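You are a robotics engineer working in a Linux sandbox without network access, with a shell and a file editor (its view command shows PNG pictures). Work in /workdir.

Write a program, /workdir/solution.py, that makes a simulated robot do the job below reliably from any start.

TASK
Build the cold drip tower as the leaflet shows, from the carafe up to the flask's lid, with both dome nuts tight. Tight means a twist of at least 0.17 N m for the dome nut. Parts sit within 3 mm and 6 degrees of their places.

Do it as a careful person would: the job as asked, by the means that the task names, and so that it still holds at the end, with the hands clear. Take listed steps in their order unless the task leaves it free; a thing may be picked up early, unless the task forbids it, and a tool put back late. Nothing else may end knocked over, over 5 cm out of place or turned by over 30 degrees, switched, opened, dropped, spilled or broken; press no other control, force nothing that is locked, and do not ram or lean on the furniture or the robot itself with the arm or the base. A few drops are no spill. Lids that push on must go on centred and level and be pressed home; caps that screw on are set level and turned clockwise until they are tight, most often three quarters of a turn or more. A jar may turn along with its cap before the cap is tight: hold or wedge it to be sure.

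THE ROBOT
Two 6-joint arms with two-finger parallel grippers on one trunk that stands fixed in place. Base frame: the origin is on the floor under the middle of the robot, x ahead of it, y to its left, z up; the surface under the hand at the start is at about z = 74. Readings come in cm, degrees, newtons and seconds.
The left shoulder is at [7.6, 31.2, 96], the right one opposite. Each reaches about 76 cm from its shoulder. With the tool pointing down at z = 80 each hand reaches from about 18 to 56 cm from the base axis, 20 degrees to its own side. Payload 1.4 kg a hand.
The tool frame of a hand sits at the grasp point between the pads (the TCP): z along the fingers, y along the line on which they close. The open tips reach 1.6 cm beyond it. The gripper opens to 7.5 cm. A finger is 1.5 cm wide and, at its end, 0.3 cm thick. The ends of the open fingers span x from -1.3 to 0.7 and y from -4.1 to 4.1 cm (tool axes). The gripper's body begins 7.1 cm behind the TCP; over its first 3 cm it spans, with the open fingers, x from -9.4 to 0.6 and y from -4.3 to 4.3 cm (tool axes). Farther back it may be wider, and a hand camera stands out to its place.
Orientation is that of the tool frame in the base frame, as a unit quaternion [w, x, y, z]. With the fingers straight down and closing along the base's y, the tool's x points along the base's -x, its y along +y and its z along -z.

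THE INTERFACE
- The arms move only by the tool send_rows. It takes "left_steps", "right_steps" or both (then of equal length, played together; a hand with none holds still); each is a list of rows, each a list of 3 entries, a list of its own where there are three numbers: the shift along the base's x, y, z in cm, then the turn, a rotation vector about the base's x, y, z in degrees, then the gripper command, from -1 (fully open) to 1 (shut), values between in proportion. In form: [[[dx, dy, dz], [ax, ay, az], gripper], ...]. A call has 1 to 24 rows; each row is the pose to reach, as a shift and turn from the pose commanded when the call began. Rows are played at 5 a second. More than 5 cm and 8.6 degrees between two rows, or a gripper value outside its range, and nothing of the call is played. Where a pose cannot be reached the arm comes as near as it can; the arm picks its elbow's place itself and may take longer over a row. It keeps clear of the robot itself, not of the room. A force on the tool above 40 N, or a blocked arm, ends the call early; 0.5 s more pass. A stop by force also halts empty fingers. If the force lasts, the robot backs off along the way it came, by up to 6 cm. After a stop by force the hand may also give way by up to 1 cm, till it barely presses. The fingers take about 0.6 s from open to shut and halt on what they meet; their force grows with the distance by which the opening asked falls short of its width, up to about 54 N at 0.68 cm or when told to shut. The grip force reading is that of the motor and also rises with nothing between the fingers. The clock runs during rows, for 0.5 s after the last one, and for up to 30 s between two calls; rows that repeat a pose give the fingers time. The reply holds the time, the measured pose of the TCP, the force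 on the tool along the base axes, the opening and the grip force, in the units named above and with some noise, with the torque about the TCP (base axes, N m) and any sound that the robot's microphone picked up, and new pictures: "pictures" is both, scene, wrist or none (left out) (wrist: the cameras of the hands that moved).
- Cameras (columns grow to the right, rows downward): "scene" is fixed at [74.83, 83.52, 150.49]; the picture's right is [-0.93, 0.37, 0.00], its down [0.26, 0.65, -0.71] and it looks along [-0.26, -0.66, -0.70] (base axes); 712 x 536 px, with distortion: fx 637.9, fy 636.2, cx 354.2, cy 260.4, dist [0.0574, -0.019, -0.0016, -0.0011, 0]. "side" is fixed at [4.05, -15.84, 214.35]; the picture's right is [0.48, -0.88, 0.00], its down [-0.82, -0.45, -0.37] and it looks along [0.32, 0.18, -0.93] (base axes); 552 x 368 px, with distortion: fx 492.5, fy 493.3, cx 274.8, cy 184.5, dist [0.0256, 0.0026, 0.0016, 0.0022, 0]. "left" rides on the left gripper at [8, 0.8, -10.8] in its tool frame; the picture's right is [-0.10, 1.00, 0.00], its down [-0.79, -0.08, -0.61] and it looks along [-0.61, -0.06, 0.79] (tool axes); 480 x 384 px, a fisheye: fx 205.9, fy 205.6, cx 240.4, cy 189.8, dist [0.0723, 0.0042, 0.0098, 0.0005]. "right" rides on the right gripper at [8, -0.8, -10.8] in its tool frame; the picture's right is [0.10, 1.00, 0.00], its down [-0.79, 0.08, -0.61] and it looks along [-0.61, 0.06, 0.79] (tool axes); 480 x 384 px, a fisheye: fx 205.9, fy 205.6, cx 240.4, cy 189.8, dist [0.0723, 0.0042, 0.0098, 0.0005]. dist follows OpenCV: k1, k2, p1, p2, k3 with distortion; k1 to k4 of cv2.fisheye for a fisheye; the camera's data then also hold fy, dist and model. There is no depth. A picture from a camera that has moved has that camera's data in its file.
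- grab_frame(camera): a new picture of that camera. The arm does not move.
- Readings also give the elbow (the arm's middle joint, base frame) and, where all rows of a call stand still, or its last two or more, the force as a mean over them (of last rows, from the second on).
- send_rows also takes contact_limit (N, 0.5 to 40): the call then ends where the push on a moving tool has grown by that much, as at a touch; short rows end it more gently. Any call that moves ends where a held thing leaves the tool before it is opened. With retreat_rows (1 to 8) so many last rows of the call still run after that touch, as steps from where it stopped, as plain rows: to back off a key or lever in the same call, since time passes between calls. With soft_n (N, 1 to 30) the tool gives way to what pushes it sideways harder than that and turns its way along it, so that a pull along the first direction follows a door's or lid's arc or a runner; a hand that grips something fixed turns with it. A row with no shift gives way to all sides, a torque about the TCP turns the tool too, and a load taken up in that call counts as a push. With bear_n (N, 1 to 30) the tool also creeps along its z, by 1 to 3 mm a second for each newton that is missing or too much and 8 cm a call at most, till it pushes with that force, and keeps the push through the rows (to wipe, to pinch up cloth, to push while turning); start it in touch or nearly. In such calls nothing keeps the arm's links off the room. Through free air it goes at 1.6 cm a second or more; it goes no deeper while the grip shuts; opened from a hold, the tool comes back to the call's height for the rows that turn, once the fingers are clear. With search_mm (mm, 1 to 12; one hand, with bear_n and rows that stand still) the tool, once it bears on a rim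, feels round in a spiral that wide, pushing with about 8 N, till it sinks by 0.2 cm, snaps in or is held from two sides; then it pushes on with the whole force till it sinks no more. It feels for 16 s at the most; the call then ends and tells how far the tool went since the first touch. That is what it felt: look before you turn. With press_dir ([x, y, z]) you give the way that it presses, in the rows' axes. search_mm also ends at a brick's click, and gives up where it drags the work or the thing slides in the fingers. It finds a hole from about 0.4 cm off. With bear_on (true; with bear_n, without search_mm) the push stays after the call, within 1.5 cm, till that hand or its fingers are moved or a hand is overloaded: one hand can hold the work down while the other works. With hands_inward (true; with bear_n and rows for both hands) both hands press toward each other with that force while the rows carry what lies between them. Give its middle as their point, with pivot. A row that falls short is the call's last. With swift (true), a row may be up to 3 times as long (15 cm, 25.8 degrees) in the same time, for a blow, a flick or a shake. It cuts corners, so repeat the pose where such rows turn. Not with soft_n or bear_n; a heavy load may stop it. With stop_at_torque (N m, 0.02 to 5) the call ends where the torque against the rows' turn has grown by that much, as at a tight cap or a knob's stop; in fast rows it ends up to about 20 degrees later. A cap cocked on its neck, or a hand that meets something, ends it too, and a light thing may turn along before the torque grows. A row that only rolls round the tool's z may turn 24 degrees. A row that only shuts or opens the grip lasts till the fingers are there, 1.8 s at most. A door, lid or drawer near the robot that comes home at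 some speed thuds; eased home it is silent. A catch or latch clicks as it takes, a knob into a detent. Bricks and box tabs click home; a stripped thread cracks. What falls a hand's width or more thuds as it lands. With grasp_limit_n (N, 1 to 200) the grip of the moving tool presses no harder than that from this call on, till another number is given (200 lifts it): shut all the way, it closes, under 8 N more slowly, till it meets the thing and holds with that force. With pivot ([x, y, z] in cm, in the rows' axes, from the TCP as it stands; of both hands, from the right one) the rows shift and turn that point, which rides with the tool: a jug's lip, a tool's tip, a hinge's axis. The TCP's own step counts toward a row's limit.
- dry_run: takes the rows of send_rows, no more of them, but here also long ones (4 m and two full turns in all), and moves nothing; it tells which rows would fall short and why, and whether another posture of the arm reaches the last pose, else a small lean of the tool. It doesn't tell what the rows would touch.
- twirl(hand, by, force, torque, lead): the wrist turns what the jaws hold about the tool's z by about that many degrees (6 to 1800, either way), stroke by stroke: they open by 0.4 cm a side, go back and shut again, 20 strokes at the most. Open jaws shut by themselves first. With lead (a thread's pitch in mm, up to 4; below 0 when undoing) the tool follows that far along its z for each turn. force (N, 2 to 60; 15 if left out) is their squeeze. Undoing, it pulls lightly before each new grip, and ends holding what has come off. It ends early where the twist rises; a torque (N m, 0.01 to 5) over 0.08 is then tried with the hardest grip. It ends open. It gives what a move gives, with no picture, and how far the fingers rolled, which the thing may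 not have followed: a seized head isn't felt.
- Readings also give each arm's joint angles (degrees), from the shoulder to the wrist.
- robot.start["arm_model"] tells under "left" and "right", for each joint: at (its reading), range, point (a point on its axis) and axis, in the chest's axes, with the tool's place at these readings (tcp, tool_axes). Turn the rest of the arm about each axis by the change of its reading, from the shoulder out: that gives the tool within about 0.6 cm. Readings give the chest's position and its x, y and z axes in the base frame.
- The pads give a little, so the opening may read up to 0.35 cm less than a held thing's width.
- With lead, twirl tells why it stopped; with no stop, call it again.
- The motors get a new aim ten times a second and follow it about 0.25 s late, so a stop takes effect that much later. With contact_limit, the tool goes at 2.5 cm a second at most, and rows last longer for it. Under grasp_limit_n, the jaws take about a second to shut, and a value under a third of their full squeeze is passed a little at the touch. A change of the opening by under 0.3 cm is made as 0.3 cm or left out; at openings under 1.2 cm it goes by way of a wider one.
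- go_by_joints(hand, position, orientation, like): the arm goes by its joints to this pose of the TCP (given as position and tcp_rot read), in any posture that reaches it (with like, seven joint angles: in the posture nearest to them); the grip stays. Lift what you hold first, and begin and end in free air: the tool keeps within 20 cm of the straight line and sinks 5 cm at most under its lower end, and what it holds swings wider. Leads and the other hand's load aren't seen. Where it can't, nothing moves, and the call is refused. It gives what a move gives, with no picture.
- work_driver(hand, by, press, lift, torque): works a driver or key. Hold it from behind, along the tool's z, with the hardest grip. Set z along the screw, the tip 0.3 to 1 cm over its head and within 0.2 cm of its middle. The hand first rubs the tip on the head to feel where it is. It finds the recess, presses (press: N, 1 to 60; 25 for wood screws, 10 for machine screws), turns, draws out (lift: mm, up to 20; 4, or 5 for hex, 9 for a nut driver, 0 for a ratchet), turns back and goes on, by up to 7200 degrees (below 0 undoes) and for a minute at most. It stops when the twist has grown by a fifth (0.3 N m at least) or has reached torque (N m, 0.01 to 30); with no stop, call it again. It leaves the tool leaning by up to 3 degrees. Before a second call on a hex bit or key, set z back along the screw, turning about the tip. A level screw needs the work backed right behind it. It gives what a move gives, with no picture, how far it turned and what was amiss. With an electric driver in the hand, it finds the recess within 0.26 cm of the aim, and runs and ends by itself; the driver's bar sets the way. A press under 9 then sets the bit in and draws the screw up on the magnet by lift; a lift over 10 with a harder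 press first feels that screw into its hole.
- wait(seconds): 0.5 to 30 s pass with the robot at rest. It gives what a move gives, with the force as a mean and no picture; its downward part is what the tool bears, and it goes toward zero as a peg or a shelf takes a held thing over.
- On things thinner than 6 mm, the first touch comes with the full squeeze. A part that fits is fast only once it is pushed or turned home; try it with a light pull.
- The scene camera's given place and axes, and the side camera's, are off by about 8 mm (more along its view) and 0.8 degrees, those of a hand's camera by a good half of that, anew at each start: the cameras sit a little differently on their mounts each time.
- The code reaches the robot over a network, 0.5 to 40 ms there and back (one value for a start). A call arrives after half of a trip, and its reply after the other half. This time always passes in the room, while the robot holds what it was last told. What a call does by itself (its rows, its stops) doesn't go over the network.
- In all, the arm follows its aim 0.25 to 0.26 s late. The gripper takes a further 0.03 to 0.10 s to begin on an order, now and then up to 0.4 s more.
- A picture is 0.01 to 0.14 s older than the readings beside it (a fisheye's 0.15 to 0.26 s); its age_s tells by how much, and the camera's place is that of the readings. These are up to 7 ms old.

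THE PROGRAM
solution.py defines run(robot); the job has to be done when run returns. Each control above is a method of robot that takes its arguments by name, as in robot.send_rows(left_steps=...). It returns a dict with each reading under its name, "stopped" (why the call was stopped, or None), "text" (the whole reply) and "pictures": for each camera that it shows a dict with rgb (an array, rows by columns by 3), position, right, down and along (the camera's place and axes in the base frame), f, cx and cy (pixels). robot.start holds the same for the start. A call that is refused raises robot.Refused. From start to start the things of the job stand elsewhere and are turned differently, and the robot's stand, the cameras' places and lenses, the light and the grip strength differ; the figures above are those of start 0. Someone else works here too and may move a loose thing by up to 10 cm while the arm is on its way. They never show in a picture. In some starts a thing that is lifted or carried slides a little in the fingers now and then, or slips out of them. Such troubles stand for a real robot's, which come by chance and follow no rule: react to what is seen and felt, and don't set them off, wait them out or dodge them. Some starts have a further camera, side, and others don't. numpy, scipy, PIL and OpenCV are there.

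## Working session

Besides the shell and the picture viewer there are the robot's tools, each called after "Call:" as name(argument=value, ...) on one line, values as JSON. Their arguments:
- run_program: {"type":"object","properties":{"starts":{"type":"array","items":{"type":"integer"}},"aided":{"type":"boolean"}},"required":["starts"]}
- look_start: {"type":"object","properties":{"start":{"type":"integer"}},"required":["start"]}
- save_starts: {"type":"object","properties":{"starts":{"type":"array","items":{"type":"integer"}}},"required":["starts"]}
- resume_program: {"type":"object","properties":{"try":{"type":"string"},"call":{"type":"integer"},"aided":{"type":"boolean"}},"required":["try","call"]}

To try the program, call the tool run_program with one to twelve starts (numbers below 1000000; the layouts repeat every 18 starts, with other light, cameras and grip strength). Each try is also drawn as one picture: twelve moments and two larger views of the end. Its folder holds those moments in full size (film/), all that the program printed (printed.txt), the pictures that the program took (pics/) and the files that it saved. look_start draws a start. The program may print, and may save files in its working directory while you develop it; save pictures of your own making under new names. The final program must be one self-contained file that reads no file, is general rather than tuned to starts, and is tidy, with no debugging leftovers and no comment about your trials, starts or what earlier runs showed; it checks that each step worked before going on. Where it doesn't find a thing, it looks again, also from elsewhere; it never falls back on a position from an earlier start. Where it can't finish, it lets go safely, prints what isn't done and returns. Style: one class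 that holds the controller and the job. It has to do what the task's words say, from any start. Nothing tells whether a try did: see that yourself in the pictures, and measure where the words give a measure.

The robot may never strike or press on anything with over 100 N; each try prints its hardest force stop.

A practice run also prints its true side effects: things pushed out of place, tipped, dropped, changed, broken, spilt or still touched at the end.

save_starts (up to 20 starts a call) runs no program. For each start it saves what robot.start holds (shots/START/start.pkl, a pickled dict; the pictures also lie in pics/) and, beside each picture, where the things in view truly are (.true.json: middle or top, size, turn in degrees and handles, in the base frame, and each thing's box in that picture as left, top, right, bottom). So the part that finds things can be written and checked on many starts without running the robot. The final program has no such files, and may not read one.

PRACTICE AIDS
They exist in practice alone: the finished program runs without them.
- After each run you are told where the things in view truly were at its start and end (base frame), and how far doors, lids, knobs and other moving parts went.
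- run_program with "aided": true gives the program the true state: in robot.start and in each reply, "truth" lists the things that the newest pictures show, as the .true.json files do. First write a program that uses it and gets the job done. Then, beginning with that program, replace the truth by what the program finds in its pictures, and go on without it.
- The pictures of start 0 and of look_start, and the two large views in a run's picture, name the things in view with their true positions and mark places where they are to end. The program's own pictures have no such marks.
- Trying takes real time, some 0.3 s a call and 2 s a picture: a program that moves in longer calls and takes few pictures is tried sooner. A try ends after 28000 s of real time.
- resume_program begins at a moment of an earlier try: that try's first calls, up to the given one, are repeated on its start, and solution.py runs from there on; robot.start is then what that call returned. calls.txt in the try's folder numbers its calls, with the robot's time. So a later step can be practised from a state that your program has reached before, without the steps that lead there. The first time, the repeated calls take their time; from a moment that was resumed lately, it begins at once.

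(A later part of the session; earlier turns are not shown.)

```bash
cd /workdir && sed -n 421,800p dev/job.py
```

```text
        target = twisted(self.aim(side, goal), self.lag(side) if lead is None else lead)
        self.follow(side, steps_between(self.command[side], target, stride, 3))

    def settle(self, side, goal, across, height):
        for _ in range(3):
            miss = twist_between(self.tool(side), goal)
            if norm(miss[:2]) > across or abs(miss[2]) > height or norm(miss[3:]) > 1.5:
                self.approach(side, goal)

    def wiggle(self, side, goal, lead, push, radius):
        """Bears down at a pose with this force and circles round it."""
        centre = twisted(self.aim(side, goal), lead + give(side, goal, -push * UP))
        swell = radius * np.array([0, 0.6, 1, 1, 1, 1, 1, 1, 0.8, 0.6, 0.3, 0])
        self.follow(side, steps_between(self.command[side], centre, 0.5, 3) + [shifted(centre, r * toward(70 * k)) for k, r in enumerate(swell)])

    def set_fingers(self, side, gap, **options):
        self.fingers[side] = float(np.clip(1 - 2 * gap / OPEN, -1, 1))
        self.play({side: [self.command[side]]}, **options)

    def scene(self, *balls):
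        errors = {side: self.errors[ARM_ERRORS[side]] for side in SIDES}
        return Record(balls=np.vstack([self.ridges, *balls]), room=self.room, errors=errors)

    def obstacles(self, side, *ignored):
        """All that this hand must keep off; without a side, the arms are left out."""
        balls = balls_of([t for t in self.things if not among(t, ignored) and not (side and t.holder == side)])
        return self.scene(balls, *[arm_balls(other, self.tool(other), self.gap(other)) for other in SIDES if side and other != side])

    def go(self, side, goal, gap, needed, stop_outside=False):
        """Takes the hand, and what it holds, to a pose by a route with this much room, if there is one; an empty hand takes
        this gap on the way. Into and out of narrow places it goes straight and slowly; it may stop before the last of them."""
        scene, load = self.obstacles(side), self.held(side)
        gaps = {self.gap(side), self.gap(side) if gap is None else gap}

        def room_at(T, widths=gaps):
            found = [clearances(side, T, width, scene, load) for width in widths]
            return min(room.min() for room, _ in found), found[0][1]

        start = self.tool(side)
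        first, last = way_out(start, lambda T: room_at(T, [self.gap(side)]), needed), way_out(goal, room_at, needed)
        route = find_route(first, last, room_at, needed, self.random)
        if route is None:
            return False
        legs = [(T, 2.2 if needed < ROUTE_GAP else 3.6 if load else 4.8) for T in route]
        legs += [(goal, 2.2)] * (pose_distance(last, goal) > 0 and not stop_outside)
        if pose_distance(start, first) > 0 and gap is not None:
            self.glide(side, [first], 2.2)
        elif pose_distance(start, first) > 0:
            legs.insert(0, (first, 2.2))
        if gap is not None:
            self.fingers[side] = 1 - 2 * gap / OPEN
        self.glide(side, *zip(*legs))
        return True

    def travel(self, side, goal, gap=None, stop_outside=False):
        """Goes to a pose with right of way: where no roomy route leads there, the other hand withdraws."""
        if not self.go(side, goal, gap, ROUTE_GAP, stop_outside):
            self.rest(OTHER[side], self.scene(arm_balls(side, goal, OPEN), self.obstacles(OTHER[side]).balls))
            if not any(self.go(side, goal, gap, needed, stop_outside) for needed in (ROUTE_GAP, TIGHT_GAP)):
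                raise RuntimeError(f'the {side} hand finds no free way')

    def rest(self, side, scene):
        """Takes a hand back to its own side, well away from what is in the scene."""
        places = [pose(tool_axes(azimuth * OUTWARD[side], tilt), [x, y * OUTWARD[side], z]) for x, y, z, azimuth, tilt in RESTS]
        places.sort(key=lambda T: -min(clearances(side, T, self.gap(side), scene)[0].min(), 2 * ROUTE_GAP))
        if not any(self.go(side, T, None, needed) for T, needed in itertools.product(places[:2], (ROUTE_GAP, TIGHT_GAP))):
            raise RuntimeError(f'the {side} hand finds no way back')

    def clear_of(self, side, T, scene):
        gaps, margin = clearances(side, T, self.gap(side), scene)
        return gaps.min() > ROUTE_GAP and margin > 2 * MARGIN_NEEDED

    def make_way(self, side, poses):
        """Takes the other hand out of the way of these poses."""
        scene = self.scene(*[arm_balls(side, T, OPEN) for T in poses])
        if clearances(OTHER[side], self.tool(OTHER[side]), self.gap(OTHER[side]), scene)[0].min() < ROUTE_GAP:
            self.rest(OTHER[side], scene)

    def viewpoint(self, side, spot, swerve, dip, distance, aside=0):
        """The pose from which a camera sees a spot past its fingers, looking so far round from the arm's line and down."""
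        bearing = heading(spot - SHOULDERS[side]) + swerve
        axes = tool_axes(bearing + aside, 73 - 0.93 * dip)
        eye = spot - distance * unit(toward(bearing) - np.tan(np.radians(dip)) * UP)
        return pose(axes, eye - axes @ self.mount[side][:3, 3])

    def survey_from(self, side, spot, swerve, how=OVERVIEW, thing=None):
        """Looks down on a part of the table, or a thing there, from above all that may stand there unseen, and past the robot's own stand."""
        side = OTHER[side] if self.held(side) else side
        scene, others = self.obstacles(None), [other for other in self.things if thing and other is not thing]
        ways = itertools.product((0, 15, -15, 30, -30), how.dips, how.distances)
        poses = [self.viewpoint(side, spot, swerve + more, dip, distance) for more, dip, distance in ways]
        for T in sorted(poses, key=lambda T: hidden(apply(T, self.mount[side][:3, 3]), spot[None], others)[0]):
            if T[2, 3] > TABLE + how.height and (T @ self.mount[side])[0, 3] > STAND_FRONT - 2.5 and self.clear_of(side, T, scene):
                self.make_way(side, [T])
                self.travel(side, T, OPEN)
                return self.look(side, without=thing)
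        return None

    def search(self, spot, view=None):
        """Looks for the missing parts, upright or fallen: round this spot first, then all over the table, and from more than one side."""
        if view:
            self.take_stock(view, spot, 16, KIT, tumbled=True)
        spots = [spot] + [thing.T[:3, 3] for thing in self.trays + self.tower[:1]]
        for (swerve, leniency), spot in itertools.product(((0, 0), (35, 0.07), (-35, 0.11)), spots):
            if not self.missing(sum(KIT, [])):
                return
            view = self.survey_from(nearer_side(spot), np.append(spot[:2], TABLE), swerve)
            if view:
                self.take_stock(view, spot, 28, KIT, least=FIND_QUALITY - leniency, tumbled=True)
        if self.missing(sum(KIT, [])):
            raise RuntimeError('cannot find: ' + ', '.join(self.missing(sum(KIT, []))))

    def watch(self, side, poses, spot, radius):
        """Posts the other hand where its camera sees a spot from the side, while this one works at these poses."""
        watcher, worker = OTHER[side], Record(T=poses[0], shape=hand_shape(side, round(self.gap(side), 1)))
        fixed = [thing for thing in self.things if not thing.holder]
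        scene = self.scene(balls_of(fixed), *[arm_balls(side, T, OPEN) for T in poses + [self.tool(side)]])
        first = unit(spot - apply(poses[0], self.mount[side][:3, 3]))

        def merit(T):
            eye = apply(T, self.mount[watcher][:3, 3])
            ray = unit(spot - eye)
            return norm(np.cross(ray, first)) * 22 / max(norm(spot - eye), 22) * (0.7 + 0.3 * min(-ray[2] / 0.3, 1))

        def openness(T):
            camera = T @ self.mount[watcher]
            across = unit(np.cross(spot - camera[:3, 3], UP))
            points = np.array([spot + radius * a * across + b * UP for a in (-1.1, 1.1) for b in (-0.5, 0.5, 1.5)])
            own = Record(T=T, shape=hand_shape(watcher, round(self.gap(watcher), 1)))
            framed = unit(points - camera[:3, 3]) @ camera[:3, 2] > 0.72
            return 0.2 + 0.8 * np.mean(framed & ~hidden(camera[:3, 3], points, fixed + [worker, own]))

        here = self.tool(watcher)
        posts = [(1.3 * merit(here) * openness(here), here) if self.clear_of(watcher, here, scene) else (0, None)]
        candidates = [self.viewpoint(watcher, spot, *how)
                      for how in itertools.product(range(-75, 76, 15), (8, 20, 32), (21, 25, 30, 36), (-25, 0, 25))]
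        for value, T in sorted(((merit(T), T) for T in candidates), key=lambda pair: -pair[0]):
            if value > max(worth for worth, _ in posts) and self.clear_of(watcher, T, scene):
                posts.append((value * openness(T), T))
        for _, T in sorted(posts, key=lambda pair: -pair[0])[:3]:
            if T is here or T is not None and self.go(watcher, T, None, ROUTE_GAP):
                return
        self.make_way(side, poses)

    # ------------------------------------------------------------ picking up

    def close_on(self, side, thing, how, grasp):
        """Comes down on a thing from the standoff, by what the camera shows, and takes it."""
        self.loosen(thing, spread_for(thing, 0.15, 0, 0, 1))
        thing.doubted = True
        if not self.look(side, thing).seen[0]:
            raise RuntimeError(f'the {thing.name} is not where it was')
        self.settle(side, standoff(thing, thing.T @ grasp), 0.3, 0.3 if thing.holder else 1.0)
        self.approach(side, 0.8 * thing.T @ grasp + 0.2 * standoff(thing, thing.T @ grasp), stride=1.2)
        if self.look(side, thing).seen[0] is False:
            raise RuntimeError(f'the {thing.name} has moved')
        self.settle(side, thing.T @ grasp, 0.15, 0.12)
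        self.set_fingers(side, how.width + 1.5 if how.inside else 0, grasp_limit_n=how.squeeze)
        if how is HANDLING['shelf'] and self.gap(side) > DEEP_GAP:
            self.set_fingers(side, how.opened)
            self.approach(side, shifted(self.tool(side), -0.35 * thing.T[:3, 2]))
            self.set_fingers(side, how.width + 1.5)
        self.drive({side: [self.command[side]] * 2})
        if abs(self.gap(side) - how.width) > (1.4 if thing.name == 'seal' else 0.8):
            self.set_fingers(side, how.opened)
            raise RuntimeError(f'the fingers missed the {thing.name}')
        thing.how, thing.width = how, self.gap(side)
        self.hand_over(thing, side)
        self.loosen(thing, spread_for(thing, 0.2, 0.15, 2.5) if thing.shape.round else spread_for(thing, 0.3, 0.25, 5, 3))

    def pick(self, plan):
        side, thing, how, grasp = plan.side, plan.thing, plan.how, plan.grasp
        self.make_way(side, [thing.T @ grasp, raised(thing.T @ grasp, 8)])
        self.travel(side, standoff(thing, thing.T @ grasp), how.opened)
        self.close_on(side, thing, how, grasp)
        self.glide(side, [raised(self.tool(side), 4.5)], 1.5)
        seen = self.look(side, thing).seen[0]
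        if seen is False or seen is None and not thing.shape.round or not self.holding(side):
            self.glide(side, [raised(self.tool(side), -4.3)], 1.5)
            self.let_go(side, thing)
            raise RuntimeError(f'the {thing.name} is not in the hand as it should be')
        thing.doubted = False

    def pass_over(self, thing, meeting):
        """Holds a part up to the other hand, which takes it in the way that its step calls for."""
        giver, taker, held, how = thing.holder, OTHER[thing.holder], thing.how, HANDLING[thing.name]
        self.make_way(giver, [meeting.place @ inverse(thing.grip)])
        self.travel(giver, meeting.place @ inverse(thing.grip))
        if not any(self.go(taker, parting(standoff(thing, thing.T @ meeting.grasp)), how.opened, needed) for needed in (ROUTE_GAP, TIGHT_GAP)):
            raise RuntimeError(f'the {taker} hand finds no way to the {thing.name}')
        for side in SIDES:
            self.P[wandering(side), wandering(side)] += (3 * WANDER) ** 2
        try:
            self.inspect(giver, thing)
            self.glide(taker, [standoff(thing, thing.T @ meeting.grasp)], 1.5)
            self.close_on(taker, thing, how, meeting.grasp)
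        finally:
            if thing.holder == giver and pose_distance(self.tool(taker), thing.T @ meeting.grasp) < 9:
                above = standoff(thing, thing.T @ meeting.grasp)
                self.glide(taker, [above, parting(above)], 1.5)
        self.open_fingers(giver, held.released)
        self.glide(giver, [parting(self.tool(giver))], 1.5)
        thing.doubted = self.look(taker, thing).seen[0] is False

    def holding(self, side):
        """Whether the fingers still stand as they did on what they took."""
        thing = self.held(side)
        if thing.how.inside:
            return self.gap(side) < thing.how.width + 1.1
        return abs(self.gap(side) - thing.width) < (1.0 if thing.name == 'seal' else 0.6)

    def spots(self, thing):
        return spots_for(thing, [other for other in self.things if other is not thing], self.trays, self.holders)

    def plan_roundabout(self, thing, options, sides, step, to_beat):
        """The better of setting a part down on the way and of passing it to the other hand, if either beats this comfort."""
        scene = self.obstacles(None, thing)
        plans = [plan_relay(options, self.spots(thing), sides, step, scene)]
        awkward = [option for option in options if option.how.depth or option.how is SHELF_END]
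        if awkward and (plans[0].worst < 0.7 or awkward[0].how.depth):
            plans.append(plan_pass(awkward[:16], sides, step, scene))
        best = max(plans, key=lambda plan: plan.worst + 0.3 * (plan is not plans[0] and thing.shape.round))
        return best if best.worst > max(to_beat, 0) else None

    def plan_from_table(self, step):
        """The best way to take a part for this step: straight to its place, or else in a roundabout way."""
        spare = [(thing, self.obstacles(None, thing)) for thing in self.things if thing.name == step.name and not among(thing, self.tower)]
        sides = sides_for(step, spare[0][1])
        plan = max((plan_transfer(grasps_on(thing, [HANDLING[step.name]] * (not fallen(thing)), sides, scene), step, scene)
                    for thing, scene in spare), key=lambda plan: plan.score)
        for thing, scene in spare:
            if plan.worst < 0.7:
                options = grasps_on(thing, makeshifts(thing), SIDES, self.obstacles(None) if fallen(thing) else scene)
                plan = self.plan_roundabout(thing, options, sides, step, plan.worst + 0.15) or plan
        return plan

    def plan_from_hand(self, thing, step):
        """The same for a part that is held, as it now sits in the fingers."""
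        side, scene = thing.holder, self.obstacles(None, thing)
        sides, proper = sides_for(step, scene), thing.how is HANDLING[step.name]
        shaky = thing.how.depth or thing.name == 'shelf' and self.gap(side) > DEEP_GAP + 0.25
        option = Record(thing=thing, how=thing.how, side=side, grasp=inverse(thing.grip), picking=3.0, dislike=0.0)
        plan = plan_transfer([option] * (side in sides), step, scene)
        if shaky or plan.worst < (0.2 if proper else 0.7):
            plan = self.plan_roundabout(thing, [option], sides, step, 0 if shaky else plan.worst + 0.15) or plan
        return plan

    def rake(self):
        """Draws a shelf that lies too far off onto the ribs. False if there is none that can be drawn."""
        for shelf in [thing for thing in self.things if thing.name == 'shelf' and not among(thing, self.tower)]:
            rake = plan_rake(shelf, self.trays[1], self.obstacles(None, shelf))
            if rake:
                grasp = inverse(shelf.T) @ rake.T
                self.make_way(rake.side, [rake.T, shifted(rake.T, rake.pull)])
                self.travel(rake.side, raised(rake.T, 3.5), 0)
                shelf.doubted = True
                if self.look(rake.side, shelf).seen[0]:
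                    self.settle(rake.side, shelf.T @ grasp, 0.4, 0.2)
                    self.approach(rake.side, shifted(shelf.T @ grasp, rake.pull), stride=0.6)
                    self.glide(rake.side, [shifted(self.tool(rake.side), 3.5 * UP - unit(rake.pull))], 1.5)
                    shelf.T = shifted(shelf.T, rake.pull - unit(rake.pull))
                self.find_again(shelf)
                return True
        return False

    def fetch(self, step):
        """Gets the part for a step into a hand that can finish the step, and gives it."""
        for _ in range(9):
            thing = self.held('left') or self.held('right')
            plan = self.plan_from_hand(thing, step) if thing else self.plan_from_table(step)
            if plan.worst < 0.2 and not thing and step.name == 'shelf' and self.rake():
                continue
            if plan.worst <= 0 and not thing:
                break
            if plan.worst <= 0:
                self.put_down(thing)
            elif not thing:
                self.pick(plan)
            elif plan.aside:
                self.stand(thing, plan.aside)
            elif plan.meeting:
                self.pass_over(thing, plan.meeting)
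            else:
                return thing
        for thing in self.things:
            thing.doubted |= thing.name == step.name and not among(thing, self.tower)
        raise RuntimeError(f'no hand can take the {step.name} to its place')

    def bring(self, thing, step):
        """Carries a held part to above the place of a step. Gives the tool's poses from there down to the place and away."""
        side = thing.holder
        score, T = seat_pose(side, thing, thing.how, thing.grip, step, self.obstacles(None, thing))
        if score < 0:
            raise RuntimeError(f'the {thing.name} cannot be brought to its place')
        poses = [hovering(step, T, height) for height in (step.entry, step.entry + 3, 0)] + leaving(thing, thing.how, T)
        self.make_way(side, poses)
        self.travel(side, hovering(step, T, step.entry + 2), stop_outside=True)
        return poses

    def put_down(self, thing):
        """Gets rid of a held part that can't be brought to its place, on the spot where that can be done best."""
        side, scene = thing.holder, self.obstacles(None, thing)
        steps = steps_aside(thing.name, self.spots(thing)[:30], (0, 12, -12, 24, -24))
        scores = [min(seat_pose(side, thing, thing.how, thing.grip, step, scene)[0], 1) for step in steps]
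        if max(scores, default=-1) < 0:
            raise RuntimeError(f'there is no place to put the {thing.name} down')
        self.stand(thing, steps[np.argmax(scores)])

    def stand(self, thing, step):
        """Stands a held part on a free spot."""
        side = thing.holder
        self.bring(thing, step)
        for height in (3.5, 1.0, 0.4, -0.15):
            self.look(side, thing)
            self.check_grip(side, thing, step)
            self.approach(side, self.above(thing, step, height), stride=0.5 if height < 1 else 1.0)
        self.let_go(side, thing)
        thing.T = twisted(thing.T, self.misfit(thing, step.support.T))
        self.loosen(thing, spread_for(thing, 0.5, 0.2, 3, 4))
        thing.doubted = not self.look(side, thing).seen[0]

    # ------------------------------------------------------------ putting in place

    def misfit(self, thing, place):
        """The twist, about the thing's origin, that takes it to a place."""
        twist = twist_between(thing.T, place)
        twist[3:] = swing(thing.T[:3, 2], place[:3, 2])
        if not thing.shape.round:
            twist[5] = wrap(heading(place[:3, 0]) - heading(thing.T[:3, 0]), 180)
        return twist

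    def height(self, thing, step):
        return thing.T[2, 3] - place_of(step)[2, 3]

    def above(self, thing, step, height):
        """The tool's pose that has a held thing so high over its place."""
        return hovering(step, twisted(thing.T, self.misfit(thing, place_of(step))) @ inverse(thing.grip), height)

    def check_grip(self, side, thing, step):
        """Makes sure that a thing is still held, and in a way in which it can be put in its place."""
        if not self.holding(side):
            raise RuntimeError(f'the {thing.name} has left the fingers')
        stations = [(self.above(thing, step, height), self.gap(side)) for height in (step.entry + 2, step.entry, step.short)]
        if ease(side, stations, self.obstacles(None, thing)) < -0.3 or norm(twist_between(self.tool(side), stations[0][0])[3:]) > 16:
            raise RuntimeError(f'the {thing.name} has turned in the fingers')

    def inspect(self, side, thing, *supports):
        """Looks at a thing, and at what it goes on, with both cameras."""
        if thing.holder and not self.holding(side):
            raise RuntimeError(f'the {thing.name} has left the fingers')
        seen = list(zip(*(self.look(camera, *supports, thing).seen for camera in (side, OTHER[side]))))
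        for one, results in zip((*supports, thing), seen):
            if False in results and True not in results:
                one.doubted = True
                raise RuntimeError(f'the {one.name} is not to be seen where it should be')

    def seat(self, side, thing, step):
        poses = self.bring(thing, step)
        self.watch(side, poses, place_of(step)[:3, 3] + step.entry * UP, thing.shape.radius if thing.shape.round else 7)
        self.loosen(thing, spread_for(thing, 0.15, 0.15, 2, 1.5))
        self.inspect(side, thing, step.support)
        for attempt in range(3):
            self.line_up(side, thing, step)
            lead = self.lag(side)
            if self.sink(side, thing, step, lead):
                if thing.how.press:
                    self.press(side, self.tool(side), thing.how.press, lead)
                return self.approach(side, self.tool(side), lead)
        raise RuntimeError(f'the {thing.name} does not go in')

    def line_up(self, side, thing, step):
        """Comes down on the mouth of the seat in short legs, each of which makes up for what the cameras show."""
        if self.height(thing, step) < step.entry + 0.5:
            self.glide(side, [raised(self.tool(side), step.entry + 2 - self.height(thing, step))], 1.5)
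        self.check_grip(side, thing, step)
        self.glide(side, [self.above(thing, step, step.entry + height) for height in (2.2, 1.5)], 2.2)
        self.inspect(side, thing, step.support)
        for height in (0.7, 0.5, 0.4, 0.35):
            self.check_grip(side, thing, step)
            self.approach(side, self.above(thing, step, step.entry + height))
```

```bash
cd /workdir && sed -n 801,1180p dev/job.py
```

```text
            self.inspect(side, thing, step.support)
            miss = twist_between(thing.T, self.above(thing, step, step.entry + height) @ thing.grip)
            if norm(miss[:2]) < 0.1 and norm(miss[3:]) < 1.5 and height - miss[2] < 0.9:
                break

    def sink(self, side, thing, step, lead):
        """Lets a thing down into its seat. False if it sticks on the way."""
        height, stalls = self.height(thing, step), 0
        while stalls < 3:
            if stalls:
                self.wiggle(side, self.above(thing, step, height), lead, 1.5 + 1.5 * stalls, 0.1 + 0.15 * stalls)
            else:
                goal = max(step.entry - 0.7 if height > step.entry - 0.3 else height - 4, step.short - 0.7, -0.3)
                self.approach(side, self.above(thing, step, goal), lead, 0.5)
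            self.loosen(thing, spread_of(0.08, 0.1, 1.5))
            self.inspect(side, thing, step.support)
            before, height = height, self.height(thing, step)
            if height < step.short + 0.15 or stalls and height < step.short + np.clip(0.4 * (step.entry - step.short), 0.25, 0.6):
                return True
            stalls = 0 if before - height > 0.3 else stalls + 1
        return False

    def press(self, side, T, force, lead):
        """Bears down at a true pose with this force, or with what the joints' range allows, and eases off again."""
        ramp = [twisted(leaning_on(side, self.aim(side, T), -newtons * UP), lead * [1, 1, 0, 1, 1, 1])
                for newtons in np.linspace(0, force, 2 + int(force / 2))]
        ramp = list(itertools.takewhile(lambda A: posture(side, A) and posture(side, A).margin > 1, ramp))
        self.play({side: steps_through([self.command[side]] + ramp + ramp[-1:] * 3 + ramp[::-2], 2.0, 4)})

    def press_home(self, side, seal, step):
        """Presses the seal home with the fingertips: first across its middle, then on the side that stays high."""
        force = 13.0
        for _ in range(8):
            before, slope = self.height(seal, step), (step.support.T[:3, 2] - seal.T[:3, 2]) * [1, 1, 0]
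            lean = np.degrees(norm(slope))
            if before < 0.2 and lean < 3.5:
                return
            offset, gap = (1.7 * unit(slope), 0.0) if lean > 4 or lean > 2 and before < 0.6 else (np.zeros(3), 3.0)
            point = apply(seal.T, seal.shape.height * UP + offset @ seal.T[:3, :3])
            comfort, T = pressing_pose(side, point, gap, force, self.obstacles(None, seal))
            if comfort < 0:
                break
            self.watch(side, [T, raised(T, 3), leaning_on(side, T, -force * UP)], point, seal.shape.radius)
            self.travel(side, raised(T, 1.5), gap)
            self.inspect(side, seal, step.support)
            self.settle(side, raised(T, 0.5), 0.12, 0.3)
            lead = self.lag(side)
            self.press(side, raised(T, -before / 2), force, lead)
            self.approach(side, raised(T, 2.0), lead)
            seal.T = twisted(seal.T, self.misfit(seal, place_of(step)) / 2)
            self.loosen(seal, spread_of(0.1, 0.1 + before / 2, 5))
            self.inspect(side, seal, step.support)
            force = min(force + (2 if before - self.height(seal, step) > 0.5 else 5), HARDEST_PRESS)
        raise RuntimeError('the seal does not go home')

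    def swing_round(self, side, nut, step, tilt, azimuth, push, **options):
        """Swings the hand round a nut to this azimuth, bearing down with this force, once the fingers have opened or shut."""
        for _ in range(2):
            place, begin = raised(place_of(step), self.height(nut, step)), [azimuth_of(self.tool(side)), 180 - lean_of(self.tool(side))]
            angles = np.linspace(begin, [azimuth, tilt], 2 + int(norm(np.subtract(begin, [azimuth, tilt])) / 19))
            goals = [turning_pose(place, *pair) for pair in angles[1:]]
            rows = [reachable(side, twisted(self.aim(side, raised(T, SAG)), give(side, T, -push * UP)), self.spare) for T in goals]
            cut = self.play({side: [self.command[side]] + rows + rows[-1:]}, swift=True, **options)
            if not cut or 'force' in cut or 'blocked' in cut:
                break
        if cut:
            raise RuntimeError(cut)

    def screw(self, side, nut, step):
        """Turns a nut down stroke by stroke, until it takes more than the twist that is asked for. Ends with the fingers off it."""
        scene, place = self.obstacles(None, nut), place_of(step)
        stroke = widest_stroke(side, place, scene)
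        self.make_way(side, [turning_pose(place, a, stroke.tilt) for a in np.linspace(stroke.first, stroke.last, 7)])
        begin, tilt = azimuth_of(self.tool(side)), 180 - lean_of(self.tool(side))
        end, twists, idle = min([begin] + free_swing(side, place, tilt, np.arange(begin, stroke.last, -5), scene)), [], []
        self.hand_over(nut, None)
        try:
            for _ in range(5400 // max(stroke.span, 60)):
                begin, low = azimuth_of(self.tool(side)), self.height(nut, step) < 0.25
                self.fingers[side] = 1.0
                for azimuth in np.linspace(begin, end, 2 + int(low * abs(begin - end) / 38))[1:]:
                    self.swing_round(side, nut, step, tilt, azimuth, 1.5, grasp_limit_n=200 if low else nut.how.squeeze)
                    (twists if low else idle).append(self.reply[side + '_torque'][2])
                    self.note_stroke(side, nut, step, None)
                    if np.median(([0] * 3 + twists)[-3:]) - np.median(idle or [0.05]) > NUT_TORQUE + 0.05:
                        return
                self.fingers[side], tilt, end = 1 - 2 * nut.how.opened / OPEN, stroke.tilt, stroke.last
                self.swing_round(side, nut, step, tilt, stroke.first, 0)
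                self.loosen(nut, spread_of(0.03, 0.06, 0.5))
                if self.look(side, step.support, nut).seen[1] is False:
                    nut.doubted = True
                    raise RuntimeError('the nut has come off its rod')
                self.settle(side, turning_pose(raised(place_of(step), self.height(nut, step)), stroke.first, tilt), 0.2, 0.2)
            raise RuntimeError('the nut does not get tight')
        finally:
            self.fingers[side] = 1 - 2 * nut.how.released / OPEN
            self.swing_round(side, nut, step, tilt, np.clip(azimuth_of(self.tool(side)), *np.percentile([stroke.first, end], [30, 70])), 0)

    def open_fingers(self, side, gap):
        for _ in range(3):
            if abs(self.gap(side) - gap) > 0.4:
                self.set_fingers(side, gap)

    def let_go(self, side, thing):
        self.hand_over(thing, None)
        self.open_fingers(side, thing.how.released)
        self.glide(side, leaving(thing, thing.how, self.tool(side)), 2.0)

    def check_seat(self, side, thing, step):
        """Looks at a thing that has been let go, to see that it is over its place."""
        thing.T = twisted(thing.T, self.misfit(thing, raised(place_of(step), step.short * (thing.name == 'seal'))) / 2)
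        window = spread_for(thing, 0.12, 0.15 + abs(self.height(thing, step)) / 2, 1.5, 1)
        self.loosen(thing, window)
        seen = [self.sight(self.look(camera, step.support, without=thing), thing, window) for camera in (side, OTHER[side])]
        miss = self.misfit(thing, place_of(step))
        thing.doubted = True not in seen and not within(thing, step.support)
        if thing.doubted or norm(miss[:2]) > 0.4 or norm(miss[3:]) > (12 if thing.name == 'seal' else 5):
            raise RuntimeError(f'the {thing.name} does not sit in its place')

    def in_seat(self, step):
        """The part that stands in the seat of this step, if one does."""
        for thing in self.things:
            miss = self.misfit(thing, place_of(step))
            unfinished = step.short + 0.4 if thing.name in ('nut', 'seal') else 0.3
            if thing.name == step.name and not thing.holder and norm(miss[:2]) < 0.4 and -unfinished <= miss[2] < 0.6:
                return thing if norm(miss[3:]) < (15 if thing.name == 'seal' else 5) else None
        return None

    def add_part(self, step):
        """Does one step of the leaflet, or what is left of it."""
        thing = self.in_seat(step)
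        if thing is None:
            thing = self.fetch(step)
            side = thing.holder
            self.seat(side, thing, step)
        else:
            side = min(sides_for(step, self.obstacles(None, thing)), key=lambda side: norm(self.tool(side)[:3, 3] - thing.T[:3, 3]))
        if thing.name == 'nut':
            if not thing.holder:
                self.reach_nut(side, thing, step)
            self.screw(side, thing, step)
        if thing.holder or thing.name == 'nut':
            self.let_go(side, thing)
            self.check_seat(side, thing, step)
        if thing.name == 'seal':
            self.press_home(side, thing, step)
        if self.height(thing, step) > 0.3:
            thing.doubted = True
            raise RuntimeError(f'the {thing.name} is not down in its place')
        self.tower.append(thing)

    def reach_nut(self, side, nut, step):
        """Brings the open fingers round a nut that sits on its rod."""
        stroke = widest_stroke(side, place_of(step), self.obstacles(None, nut))
        T = turning_pose(nut.T, stroke.first, stroke.tilt)
        nut.how = HANDLING['nut']
        self.make_way(side, [T, raised(T, 4)])
        self.travel(side, raised(T, 3.5), nut.how.opened)
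        self.look(side, step.support, nut)
        self.settle(side, turning_pose(nut.T, stroke.first, stroke.tilt), 0.2, 0.2)

    # ------------------------------------------------------------ setting things right

    def find_again(self, thing):
        """Looks for a thing that may have moved or turned over: where it was, then round there, then all over the table."""
        spot = middle_of(thing)
        window = spread_for(thing, 0.8, 0.8, 10, 5) if spot[2] > TABLE + 6 or thing.name == 'shelf' else spread_for(thing, 0.6, 0.3, 6)
        self.loosen(thing, window)
        view = self.survey_from(nearer_side(spot), spot, 0, CLOSE_UP, thing)
        seen = view and self.sight(view, thing, window) and thing.share > SURE_SHARE
        self.forget(thing)
        if seen and thing.name in TUMBLES and spot[2] < TABLE + 6:
            options = sorted(self.candidates(view, thing.name, middle_of(thing), 2.5, True), key=lambda option: -option.quality)
            seen = not options or options[0].quality < FIND_QUALITY or options[0].thing.T[:3, 2] @ thing.T[:3, 2] > 0.85
        if seen:
            self.things.append(thing)
            thing.doubted = False
        else:
            self.refuted.append(thing)
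            self.search(spot, view)

    def find_tower(self):
        """Finds the base anew, and takes what is built on it along."""
        base = self.tower[0]
        for swerve, side in itertools.product((0, 30, -30), SIDES):
            view = self.survey_from(side, base.T[:3, 3], swerve, varied(OVERVIEW, height=32))
            loose = [thing for thing in self.things if not among(thing, self.tower)]
            self.things = list(loose)
            if view:
                self.find(view, ['base'], base.T[:3, 3], 15)
            found, self.things = self.things[len(loose):], loose + self.tower
            if found:
                motion = twisted(base.T, self.misfit(base, found[0].T)) @ inverse(base.T)
                for thing in self.tower:
                    thing.T, thing.doubted = motion @ thing.T, False
                self.loosen_tower(0.4, 1.5)
                self.sight(view, base)
                return
        raise RuntimeError('cannot find the base')

    def lose(self, side, thing):
        """Frees a thing that has slid or fallen out of the fingers, and expects it right below them."""
        self.hand_over(thing, None)
        self.set_fingers(side, thing.how.opened)
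        step = next_step(self.tower)
        floor = place_of(step)[2, 3] if norm(self.misfit(thing, place_of(step))[:2]) < 1.5 else self.floor_under(thing.name, thing.T[:3, 3])
        thing.T[2, 3], thing.doubted = min(floor, thing.T[2, 3]), True

    def recover(self):
        """Lets go of what is not properly held, and finds again what has left its known place."""
        for side in SIDES:
            thing = self.held(side)
            if thing and not self.holding(side):
                self.lose(side, thing)
            elif thing and thing.doubted:
                self.loosen(thing, SLIP)
                thing.doubted = not self.look(side, thing).seen[0]
        if self.tower[0].doubted:
            self.find_tower()
        self.search(self.tower[0].T[:3, 3])
        for _ in range(10):
            doubted = [thing for thing in self.things if thing.doubted and not thing.holder and not among(thing, self.tower)]
            if doubted:
                self.find_again(doubted[0])

    def persist(self, task, *arguments):
        """Does a task; after each trouble it takes stock and goes at it again."""
        for attempt in range(7):
            try:
                self.recover()
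                return task(*arguments)
            except (RuntimeError, self.robot.Refused) as trouble:
                self.note(trouble)
                last = trouble
        raise RuntimeError(last)

    def note(self, trouble):
        print('Trying again:', trouble)

    # ------------------------------------------------------------ bringing the base within reach

    def move_base(self):
        """Slides the base by its rods to where the hands can reach all of the tower. False if it is best left where it stands."""
        base = self.tower[0]
        choice = choose_site(base, [thing for thing in self.things if thing is not base], self.trays, self.scene)
        if choice is None:
            return False
        site, holds = choice
        self.make_way('left', [backed(rod_pose('left', base.T, holds['left']), distance) for distance in (0, 5)])
        for side in SIDES:
            self.travel(side, backed(rod_pose(side, base.T, holds[side]), 4), ROD_OPENING)
        for distance, side in itertools.product((1.0, 0.0), SIDES):
            if self.look(side, base).seen[0] is False:
                base.doubted = True
                raise RuntimeError('the base is not where it was')
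            self.settle(side, backed(rod_pose(side, base.T, holds[side]), distance), 0.2, 0.5)
        try:
            self.set_both_fingers(0, grasp_limit_n=200)
            if not all(0.3 < self.gap(side) < 1.9 for side in SIDES):
                raise RuntimeError('the fingers missed the rods')
            self.slide(base, site, holds)
        finally:
            base.doubted = True
            self.set_both_fingers(ROD_OPENING)
            self.drive({side: eased_steps([T, raised(backed(T, 4), 1)], 2.0) for side, T in self.command.items()})
        return True

    def set_both_fingers(self, gap, **options):
        self.fingers = dict.fromkeys(SIDES, 1 - 2 * gap / OPEN)
        self.drive({side: [self.command[side]] * 3 for side in SIDES}, **options)

    def slide(self, base, site, holds):
        """Takes much of the base's weight with both hands, slides it to the site, and lets it down without strain."""
        leads = {side: self.lag(side) for side in SIDES}

        def move(stages):
            cut = self.play({side: [twisted(lifting(side, self.aim(side, rod_pose(side, T, holds[side])), share * self.lift), leads[side])
                                    for T, share in stages + stages[-1:]] for side in SIDES})
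            rods = [np.array([T[:3, 3] * [1, 1, 0] for T in poses])
                    for poses in zip(*((rod_pose(side, base.T, holds[side]), self.tool(side)) for side in SIDES))]
            (middle, span), (new_middle, new_span) = ((pair.mean(0), pair[0] - pair[1]) for pair in rods)
            base.T = shifted(about(middle, swing(span, new_span)) @ base.T, new_middle - middle)
            self.note_carry(holds)
            if cut:
                self.lift *= 0.85
                raise RuntimeError(cut)

        move([(base.T, share) for share in (0.25, 0.5, 0.75, 1)])
        move([(T, 1) for T in steps_between(base.T, site, 0.6, 2.5)])
        move([(T, 1) for T in steps_between(site, twisted(site, np.clip(twist_between(base.T, site), -SLIDE_LEAD, SLIDE_LEAD)), 0.5, 2)])
        move([(base.T, share) for share in (1, 0.7, 0.4, 0)])

    # ------------------------------------------------------------ the whole job

    def calibrate(self, view):
        self.cast[view.side] = table_chroma(view)
        view.tone[..., 1:] -= self.cast[view.side]
        self.mount[view.side] = fit_mount(view, self.mount[view.side], self.gap(view.side))
        view.eye = self.tool(view.side) @ self.mount[view.side]

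    def survey(self):
        """Finds the base and the trays from above the rods, then the parts on each tray."""
        self.drive({side: eased_steps([T, pose(tool_axes(0, 25), [*T[:2, 3], 106])], 4.0) for side, T in self.command.items()})
        for count, (x, y, azimuth, tilt) in enumerate(LOOKOUTS):
            goals = {side: pose(tool_axes(azimuth * sign, tilt), [x, 5 + y * sign, 106]) for side, sign in OUTWARD.items()}
            self.drive({side: eased_steps([self.command[side], T], 4.0) + [T] for side, T in goals.items()})
            for side in SIDES:
                view = self.view(side)
                if count == 0:
                    self.calibrate(view)
                for thing in self.things:
                    self.sight(view, thing)
                if self.missing(['base']):
                    self.find(view, ['base'], np.array([50, 6]), 26)
                if not any(tray.T[1, 3] * OUTWARD[side] > 0 for tray in self.trays):
                    self.find(view, ['tray'], np.array([48, 5 + 30 * OUTWARD[side]]), 24, TRAY_QUALITY)
            if self.things and len(self.trays) == 2:
                break
        else:
            raise RuntimeError('cannot find the base and the two trays')
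        self.tower = self.things[:1]
        self.trays.sort(key=lambda tray: -tray.T[1, 3])
        self.arrange([])
        for swerve, (k, side) in itertools.product((0, 25), enumerate(SIDES)):
            view = self.survey_from(side, self.trays[k].T[:3, 3], swerve * OUTWARD[side])
            if view and not swerve:
                self.find_tray(view, k)
            if view:
                self.take_stock(view, self.trays[k].T[:3, 3] + [3, 0, 0], 22, LAID_OUT[side])
                self.sight(view, self.trays[k])
        self.search(self.trays[1].T[:3, 3] + [12, 0, 0])
        self.holders = [(thing.name, thing.T) for thing in self.things if thing.name in HOLDERS and not fallen(thing)]
        self.arrange(self.things)

    def find_tray(self, view, k):
        """Finds a tray anew from above. The shelves hide the right one's far rim, so the spacers on its pegs tell its pose best."""
        centre = self.trays[k].T[:3, 3]
        spacers = [option.thing for option in self.candidates(view, 'spacer', centre, 22, False) if option.quality > FIND_QUALITY] if k else []
        self.loosen(self.trays[k], spread_of(1, 0, 0, 2))
        if not self.arrange(spacers):
            self.find(view, ['tray'], centre, 13, TRAY_QUALITY)
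            if len(self.trays) > 2:
                self.trays[k] = self.trays.pop()
            self.arrange([])

    def arrange(self, things):
        """Works out where the leaflet, the wall and the ridges are. True if two spacers among these things show the right tray's pose."""
        feet = [thing.T[:3, 3] * [1, 1, 0] for thing in things if thing.name == 'spacer']
        pairs = [(a, b) for a, b in itertools.permutations(feet, 2) if abs(norm(b - a) - PEG_SPAN) < 0.8 and abs(heading(b - a) - 90) < 15]
        for a, b in pairs[:1]:
            self.trays[1].T = pose(yaw(heading(b - a)), (a + b) / 2 + TABLE * UP) @ pose(None, [0, PEG_ROW, 0])
        self.room, self.ridges = room_round(self.trays[1]), ridges_of(self.trays, self.holders)
        return bool(pairs)

    def withdraw(self):
        """Stands down whatever is still held, and takes both hands well away from the tower."""
        for side in SIDES:
            try:
                if self.held(side) and self.holding(side):
                    self.put_down(self.held(side))
                self.rest(side, self.obstacles(side))
            except (RuntimeError, self.robot.Refused) as trouble:
                print(f'The {side} hand stays where it is:', trouble)

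    def build(self):
        try:
            self.survey()
            for _ in range(3 * (len(self.tower) == 1)):
                if not self.persist(self.move_base):
                    break
            while len(self.tower) <= len(LEAFLET):
                self.persist(self.add_part, next_step(self.tower))
            print('The tower is built.')
        except (RuntimeError, self.robot.Refused) as trouble:
            print(f'Stopped: {trouble}. Not done:', ', '.join(name for name, *_ in LEAFLET[max(len(self.tower) - 1, 0):]))
        self.withdraw()
```

```bash
cd /workdir && cat dev/debug.py dev/show.py dev/edit.py
```

```text
# dev wrapper: logs, saves frames and states; uses truth where a detector is missing
import sys,os,pickle,time,traceback,json
sys.path.insert(0,'/workdir/dev')
from job import *
import dv,world
np.set_printoptions(precision=2,suppress=True,linewidth=200)
class Counting:
    def __init__(s,robot,n=0): s.r=robot; s.n=n; s.start=robot.start; s.Refused=robot.Refused; s.last=None
    def __getattr__(s,k):
        def f(**kw):
            s.n+=1; s.last=getattr(s.r,k)(**kw); return s.last
        return f
KNOWN={'time','arm_model','stopped','text','pictures','truth','chest position','chest axes'}
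class Dev(TowerBuilder):
    nframe=0; truth=None; lift=1.0; spare=1.0
    def say(s,*a): print(f'[{s.robot.n} {s.reply["time"]:.0f}s]',*a,file=open('log.txt','a'))
    def view(s,side):
        v=super().view(side); r=s.robot.last; s.truth=r.get('truth'); s.lastpic=r['pictures'][side]; s.lastview=v; return v
    def dump(s,tag):
        v=s.lastview; pic=dict(s.lastpic)
        rec=dict(cam=v.side,tag=tag,pic=pic,truth=s.truth,read={k:x for k,x in s.reply.items() if k not in('pictures','text','truth')},eye=s.tool(v.side)@s.mount[v.side],mount=s.mount[v.side],cast=s.cast[v.side],
                 things=[(t.name,t.T.copy(),t.holder) for t in s.things+s.trays],tools={h:s.tool(h) for h in SIDES},call=s.robot.n)
        pickle.dump(rec,open(f'f{s.nframe:03d}.pkl','wb')); s.nframe+=1
    def true_of(s,t):
        c=[x for x in s.truth or [] if dv.NAMES.get(x['name'])==t.name]
        m=apply(t.T,[0,0,t.shape.height/2])
        return min(c,key=lambda x:norm(m-x['centre'])) if c else None
    def off(s,t):
        x=s.true_of(t)
        if x is None: return ''
        return f'err{apply(t.T,[0,0,t.shape.height/2])-x["centre"]} lean {lean_of(t.T):.1f}/{x["tilt"]}'
    def sight(s,view,thing,window=None,**k):
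        import job
        keep=job.fit_thing; out=[]
        job.fit_thing=lambda *a:(out.append(keep(*a)),out[-1])[1]
        try: r=super().sight(view,thing,window,**k)
        finally: job.fit_thing=keep
        s.shares.append(f'{thing.name[:4]}{"*"*bool(thing.holder)}:'+('-' if not out or out[0] is None else f'{out[0].share:.2f}/{out[0].tint:.1f}/{out[0].count:.0f}')+{True:'',False:'!',None:'?'}[r])
        return r
    shares=[]
    def look(s,side,*things,**k):
        s.shares=[]; r=super().look(side,*things,**k)
        s.say(f'  f{s.nframe} look',side[0],' '.join(s.shares),s.off(things[-1]) if things else ''); s.dump('look'); r.dumped=1; s.moved(); return r
    def moved(s):
        known=vars(s).setdefault('seen_at',[])
        for x in s.truth or []:
            n=dv.NAMES.get(x['name']); c=[t for t in s.things if t.name==n]
            if c and not any(t.holder for t in c) and min(norm(apply(t.T,[0,0,t.shape.height/2])-x['centre']) for t in c)>2 and (n,x['centre']) not in known:
                known.append((n,x['centre'])); s.say('TRUTH elsewhere',n,x['centre'],'tilt',x['tilt'],'yaw',x['yaw'])
    def check_seat(s,side,thing,step):
        s.step=step
        try: return super().check_seat(side,thing,step)
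        finally: s.say('  check',s.shares[-1],s.off(thing)); s.dump('check'); s.report(side,thing,step.support)
    def inspect(s,side,thing,*support):
        try: super().inspect(side,thing,*support)
        finally: support and s.report(side,thing,*support)
    def report(s,side,thing,support):
        a,b=s.true_of(thing),s.true_of(support)
        s.say('   miss',s.misfit(thing,place_of(s.step)),'true',None if not(a and b) else (np.array(a['centre'])-[0,0,a['size'][2]/2]-np.array(b['centre'])+[0,0,b['size'][2]/2]-s.step.support.T[:3,:3]@s.step.offset),a and a['tilt'],'F',s.reply[side+'_contact_force'],'lag',twist_between(s.reading(side),s.command[side])[:3],'gap',s.gap(side))
    def seat(s,side,thing,step): s.say('seat',thing.name); return super().seat(side,thing,step)
    def stand(s,thing,step): s.say('STAND',thing.name,step.support.T[:3,3],step.leans[1]); return super().stand(thing,step)
    def pick(s,plan):
        thing=plan.thing; T=thing.T@plan.grasp; s.say('pick',thing.name,plan.side,'az %.0f tilt %.0f worst %.1f'%(azimuth_of(T),180-lean_of(T),plan.worst),thing.T[:3,3]); super().pick(plan)
        s.say(' gap',s.gap(plan.side),'grip moved',twist_between(inverse(plan.grasp),thing.grip))
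    def note_stroke(s,side,nut,step,cut):
        r=s.reply; x=s.true_of(nut)
        s.say('     stroke az %.0f'%azimuth_of(s.tool(side)),'tq',r[side+'_torque'],'F',r[side+'_contact_force'],'gap',s.gap(side),'grip',r[side+'_gripper_force'],'h %.2f'%s.height(nut,step),x and (x['centre'][2],x['yaw']))
    def note_carry(s,holds):
        if s.aided: s.truth=s.robot.grab_frame(camera='scene').get('truth')
        x=s.true_of(s.tower[0]); s.say(' carry',s.tower[0].T[:3,3],'%.0f'%heading(s.tower[0].T[:3,0]),x and (x['centre'],x['yaw'],x['tilt'],x['foot_top_z'][0]),*[(twist_between(s.tool(h),rod_pose(h,s.tower[0].T,holds[h])),s.reply[h+'_contact_force']) for h in SIDES])
    def note(s,trouble):
        s.say('TROUBLE',repr(trouble),' < '.join(f'{f.name}:{f.lineno}' for f in traceback.extract_tb(trouble.__traceback__)[::-1] if 'debug' not in f.filename))
        s.ntrouble=getattr(s,'ntrouble',0)+1; s.save(f't{s.ntrouble}')
    def press(s,side,T,force,lead): s.say('  press',force,'tilt %.0f'%(180-lean_of(T)),s.gap(side)); super().press(side,T,force,lead)
    def screw(s,*a):
        if s.skip_nuts: s.say('screw skipped'); a[2].offset[2]+=.65; return
        super().screw(*a); s.say('tight')
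    skip_nuts=False
    def rake(s): s.say('RAKE'); r=super().rake(); s.say('raked',r); return r
    def put_down(s,t): s.say('PUT DOWN',t.name); super().put_down(t)
    def relocate(s,view,L):
        a=s.tool(view.side); super().relocate(view,L); d=twist_between(a,s.tool(view.side))
        if d.any() and norm(d)>1e-6: s.say('  RELOCATE',view.side,d)
    def wiggle(s,*a): s.say('   wiggle',a[-2:]); super().wiggle(*a)
    def let_go(s,side,thing): s.say('let go'); super().let_go(side,thing)
    def find_again(s,thing): s.say('FIND AGAIN',thing.name,thing.T[:3,3]); super().find_again(thing)
    def lose(s,side,thing): s.say('LOST',thing.name,thing.T[:3,3],'gap',s.gap(side)); super().lose(side,thing)
    def find_tower(s): s.say('FIND TOWER'); super().find_tower(); s.say(s.off(s.tower[0]))
    def take(s,reply):
        super().take(reply)
        for k,v in reply.items():
            if k not in KNOWN and not k.startswith(('left_','right_','stops so','stopped in','head pan')) and 'joints allow' not in k: s.say('REPLY',k,v)
    def play(s,paths,**o):
        c=super().play(paths,**o)
        if c: s.say('CUT',c)
        return c
    def save(s,tag=None):
        st={k:v for k,v in vars(s).items() if k not in('robot','reply','lastview','lastpic')}; st['old_reply']={k:x for k,x in s.reply.items() if k not in('pictures','truth')}
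        pickle.dump((s.robot.n,st),open(f'state_{tag or len(s.tower)-1}.pkl','wb')); s.say('== saved',tag or len(s.tower)-1)
    def add_part(s,step): s.step=step; super().add_part(step); s.save()
    def move_base(s): r=super().move_base(); s.say('base moved',r,s.tower[0].T[:3,3]); s.save(); return r
    def survey(s):
        if not s.tower: super().survey(); s.save('survey')
    def pass_over(s,t,m):
        s.say('PASS',t.name,t.holder,m.place[:3,3],'lean %.0f'%lean_of(m.place)); g=inverse(m.grasp); super().pass_over(t,m); s.say(' passed gap',s.gap(t.holder),'grip moved',twist_between(g,t.grip))
    def find(s,view,names,*a,**k):
        n=len(s.P); s.shares=[]; super().find(view,names,*a,**k)
        s.say(f'  f{s.nframe} find',view.side[0],names,' '.join(s.shares),' | '.join(f'{t.name} '+(s.off(t) if t.name!='tray' else f'{t.T[:2,3]} {heading(t.T[:3,0]):.0f}') for t in s.things+s.trays if t.slot.start>=n))
        if getattr(view,'dumped',0)==0: s.dump('find'); view.dumped=1
def run(robot,resume=None,action=None):
    R=Counting(robot); b=Dev(R)
    if resume:
        R.n,st=pickle.load(open(resume,'rb')); vars(b).update(st)
        upgrade(b)
        for t in b.things+b.trays:
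            t.shape=SHAPES[t.name]; t.doubted=getattr(t,'doubted',False); t.share=getattr(t,'share',0)
            if hasattr(t,'how'): t.how.depth=getattr(t.how,'depth',None); t.how=HANDLING[t.name] if t.how.tilts[:5]==HANDLING[t.name].tilts[:5] else SHELF_END if t.how.along<0 else t.how
    t=time.time(); b.aided='truth' in robot.start
    try: (action or Dev.build)(b)
    except Exception as e: traceback.print_exc(file=open('log.txt','a')); print(repr(e),'at part',len(b.tower)); b.save('end')
    if b.aided:
        T=robot.grab_frame(camera='scene').get('truth'); json.dump(T,open('final.json','w'))
    print('parts',len(b.tower)-1,'wall',round(time.time()-t),'cpu',round(time.process_time()))
def offline(path):
    n,st=pickle.load(open(path,'rb')); b=Dev.__new__(Dev); vars(b).update(st); b.reply=st.get('old_reply'); b.robot=Record(n=n)
    for t in b.things+b.trays: t.shape=SHAPES[t.name]
    upgrade(b); return b
def upgrade(b):
    if not hasattr(b,'holders'):
        b.holders=[(n,T) for n,T in b.vacated if n in HOLDERS]+[(t.name,t.T) for t in b.things if t.name in HOLDERS and not t.holder and t.T[2,3]<75]; b.refuted=[]; b.ridges=ridges_of(b.trays,b.holders)
# show.py run name half frames...   : patches round a thing with the estimated outlines (top row: bare)
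from dv import *
import glob
def frame(run,i):
    d=sorted(glob.glob(f'/workdir/runs/{run}*'))[0]; f=pickle.load(open(f'{d}/f{i:03d}.pkl','rb'))
    v=make_view(f['pic'],f['eye'],f['cast']); v.side=v.hand=f['cam']; v.f_=f; v.mount=f['mount']; v.gap=float(np.clip(f['read'][v.side+'_finger_gap'],0,7.5))
    v.B=[body(n,T) for n,T,h in f['things'] if n!='tray']
    for b,(n,T,h) in zip(v.B,[t for t in f['things'] if t[0]!='tray']): b.holder=h
    v.H=[Record(T=T,shape=hand_shape(h,round(float(np.clip(f['read'][h+'_finger_gap'],0,7.5)),1))) for h,T in f['tools'].items()]
    return v
if __name__=='__main__':
    run,name,half=sys.argv[1],sys.argv[2],float(sys.argv[3]); cols=[]
    ids=list(map(int,sys.argv[4:])); n=min(440,1760//len(ids))
    for i in ids:
        v=frame(run,i)
        if name=='all':
            cols.append(overlay(v,v.B,2 if len(ids)<3 else 1,others=v.B+v.H,flip=True)); continue
        b=max([b for b in v.B if b.name==name.rstrip('-')],key=lambda b:b.T[2,3]*(-1 if name[-1]=='-' else 1))
        a=patch(v,b,half,b.shape.height/2,n,dots=False); c=patch(v,b,half,b.shape.height/2,n,others=v.B+v.H)
        cv2.putText(a,f'f{i} {v.side}',(3,14),0,.5,(255,255,0)); cols.append(np.vstack([a,c]))
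    if name=='all' and len(cols)>3:
        cols+=[cols[0]*0]*(-len(cols)%3); cols=[np.vstack([np.hstack(cols[k:k+3]) for k in range(0,len(cols),3)])]
    cv2.imwrite('/workdir/v/s.png',np.hstack(cols)[...,::-1])
def sub(path,pairs):
    s=open(path).read()
    for a,b in pairs:
        assert s.count(a)==1,(path,a,s.count(a))
        s=s.replace(a,b)
    open(path,'w').write(s)
def swap(path,start,end,new):
    s=open(path).read(); assert s.count(start)==1,(start,s.count(start)); i=s.index(start); j=s.index(end,i+1)
    open(path,'w').write(s[:i]+new+s[j:])
```

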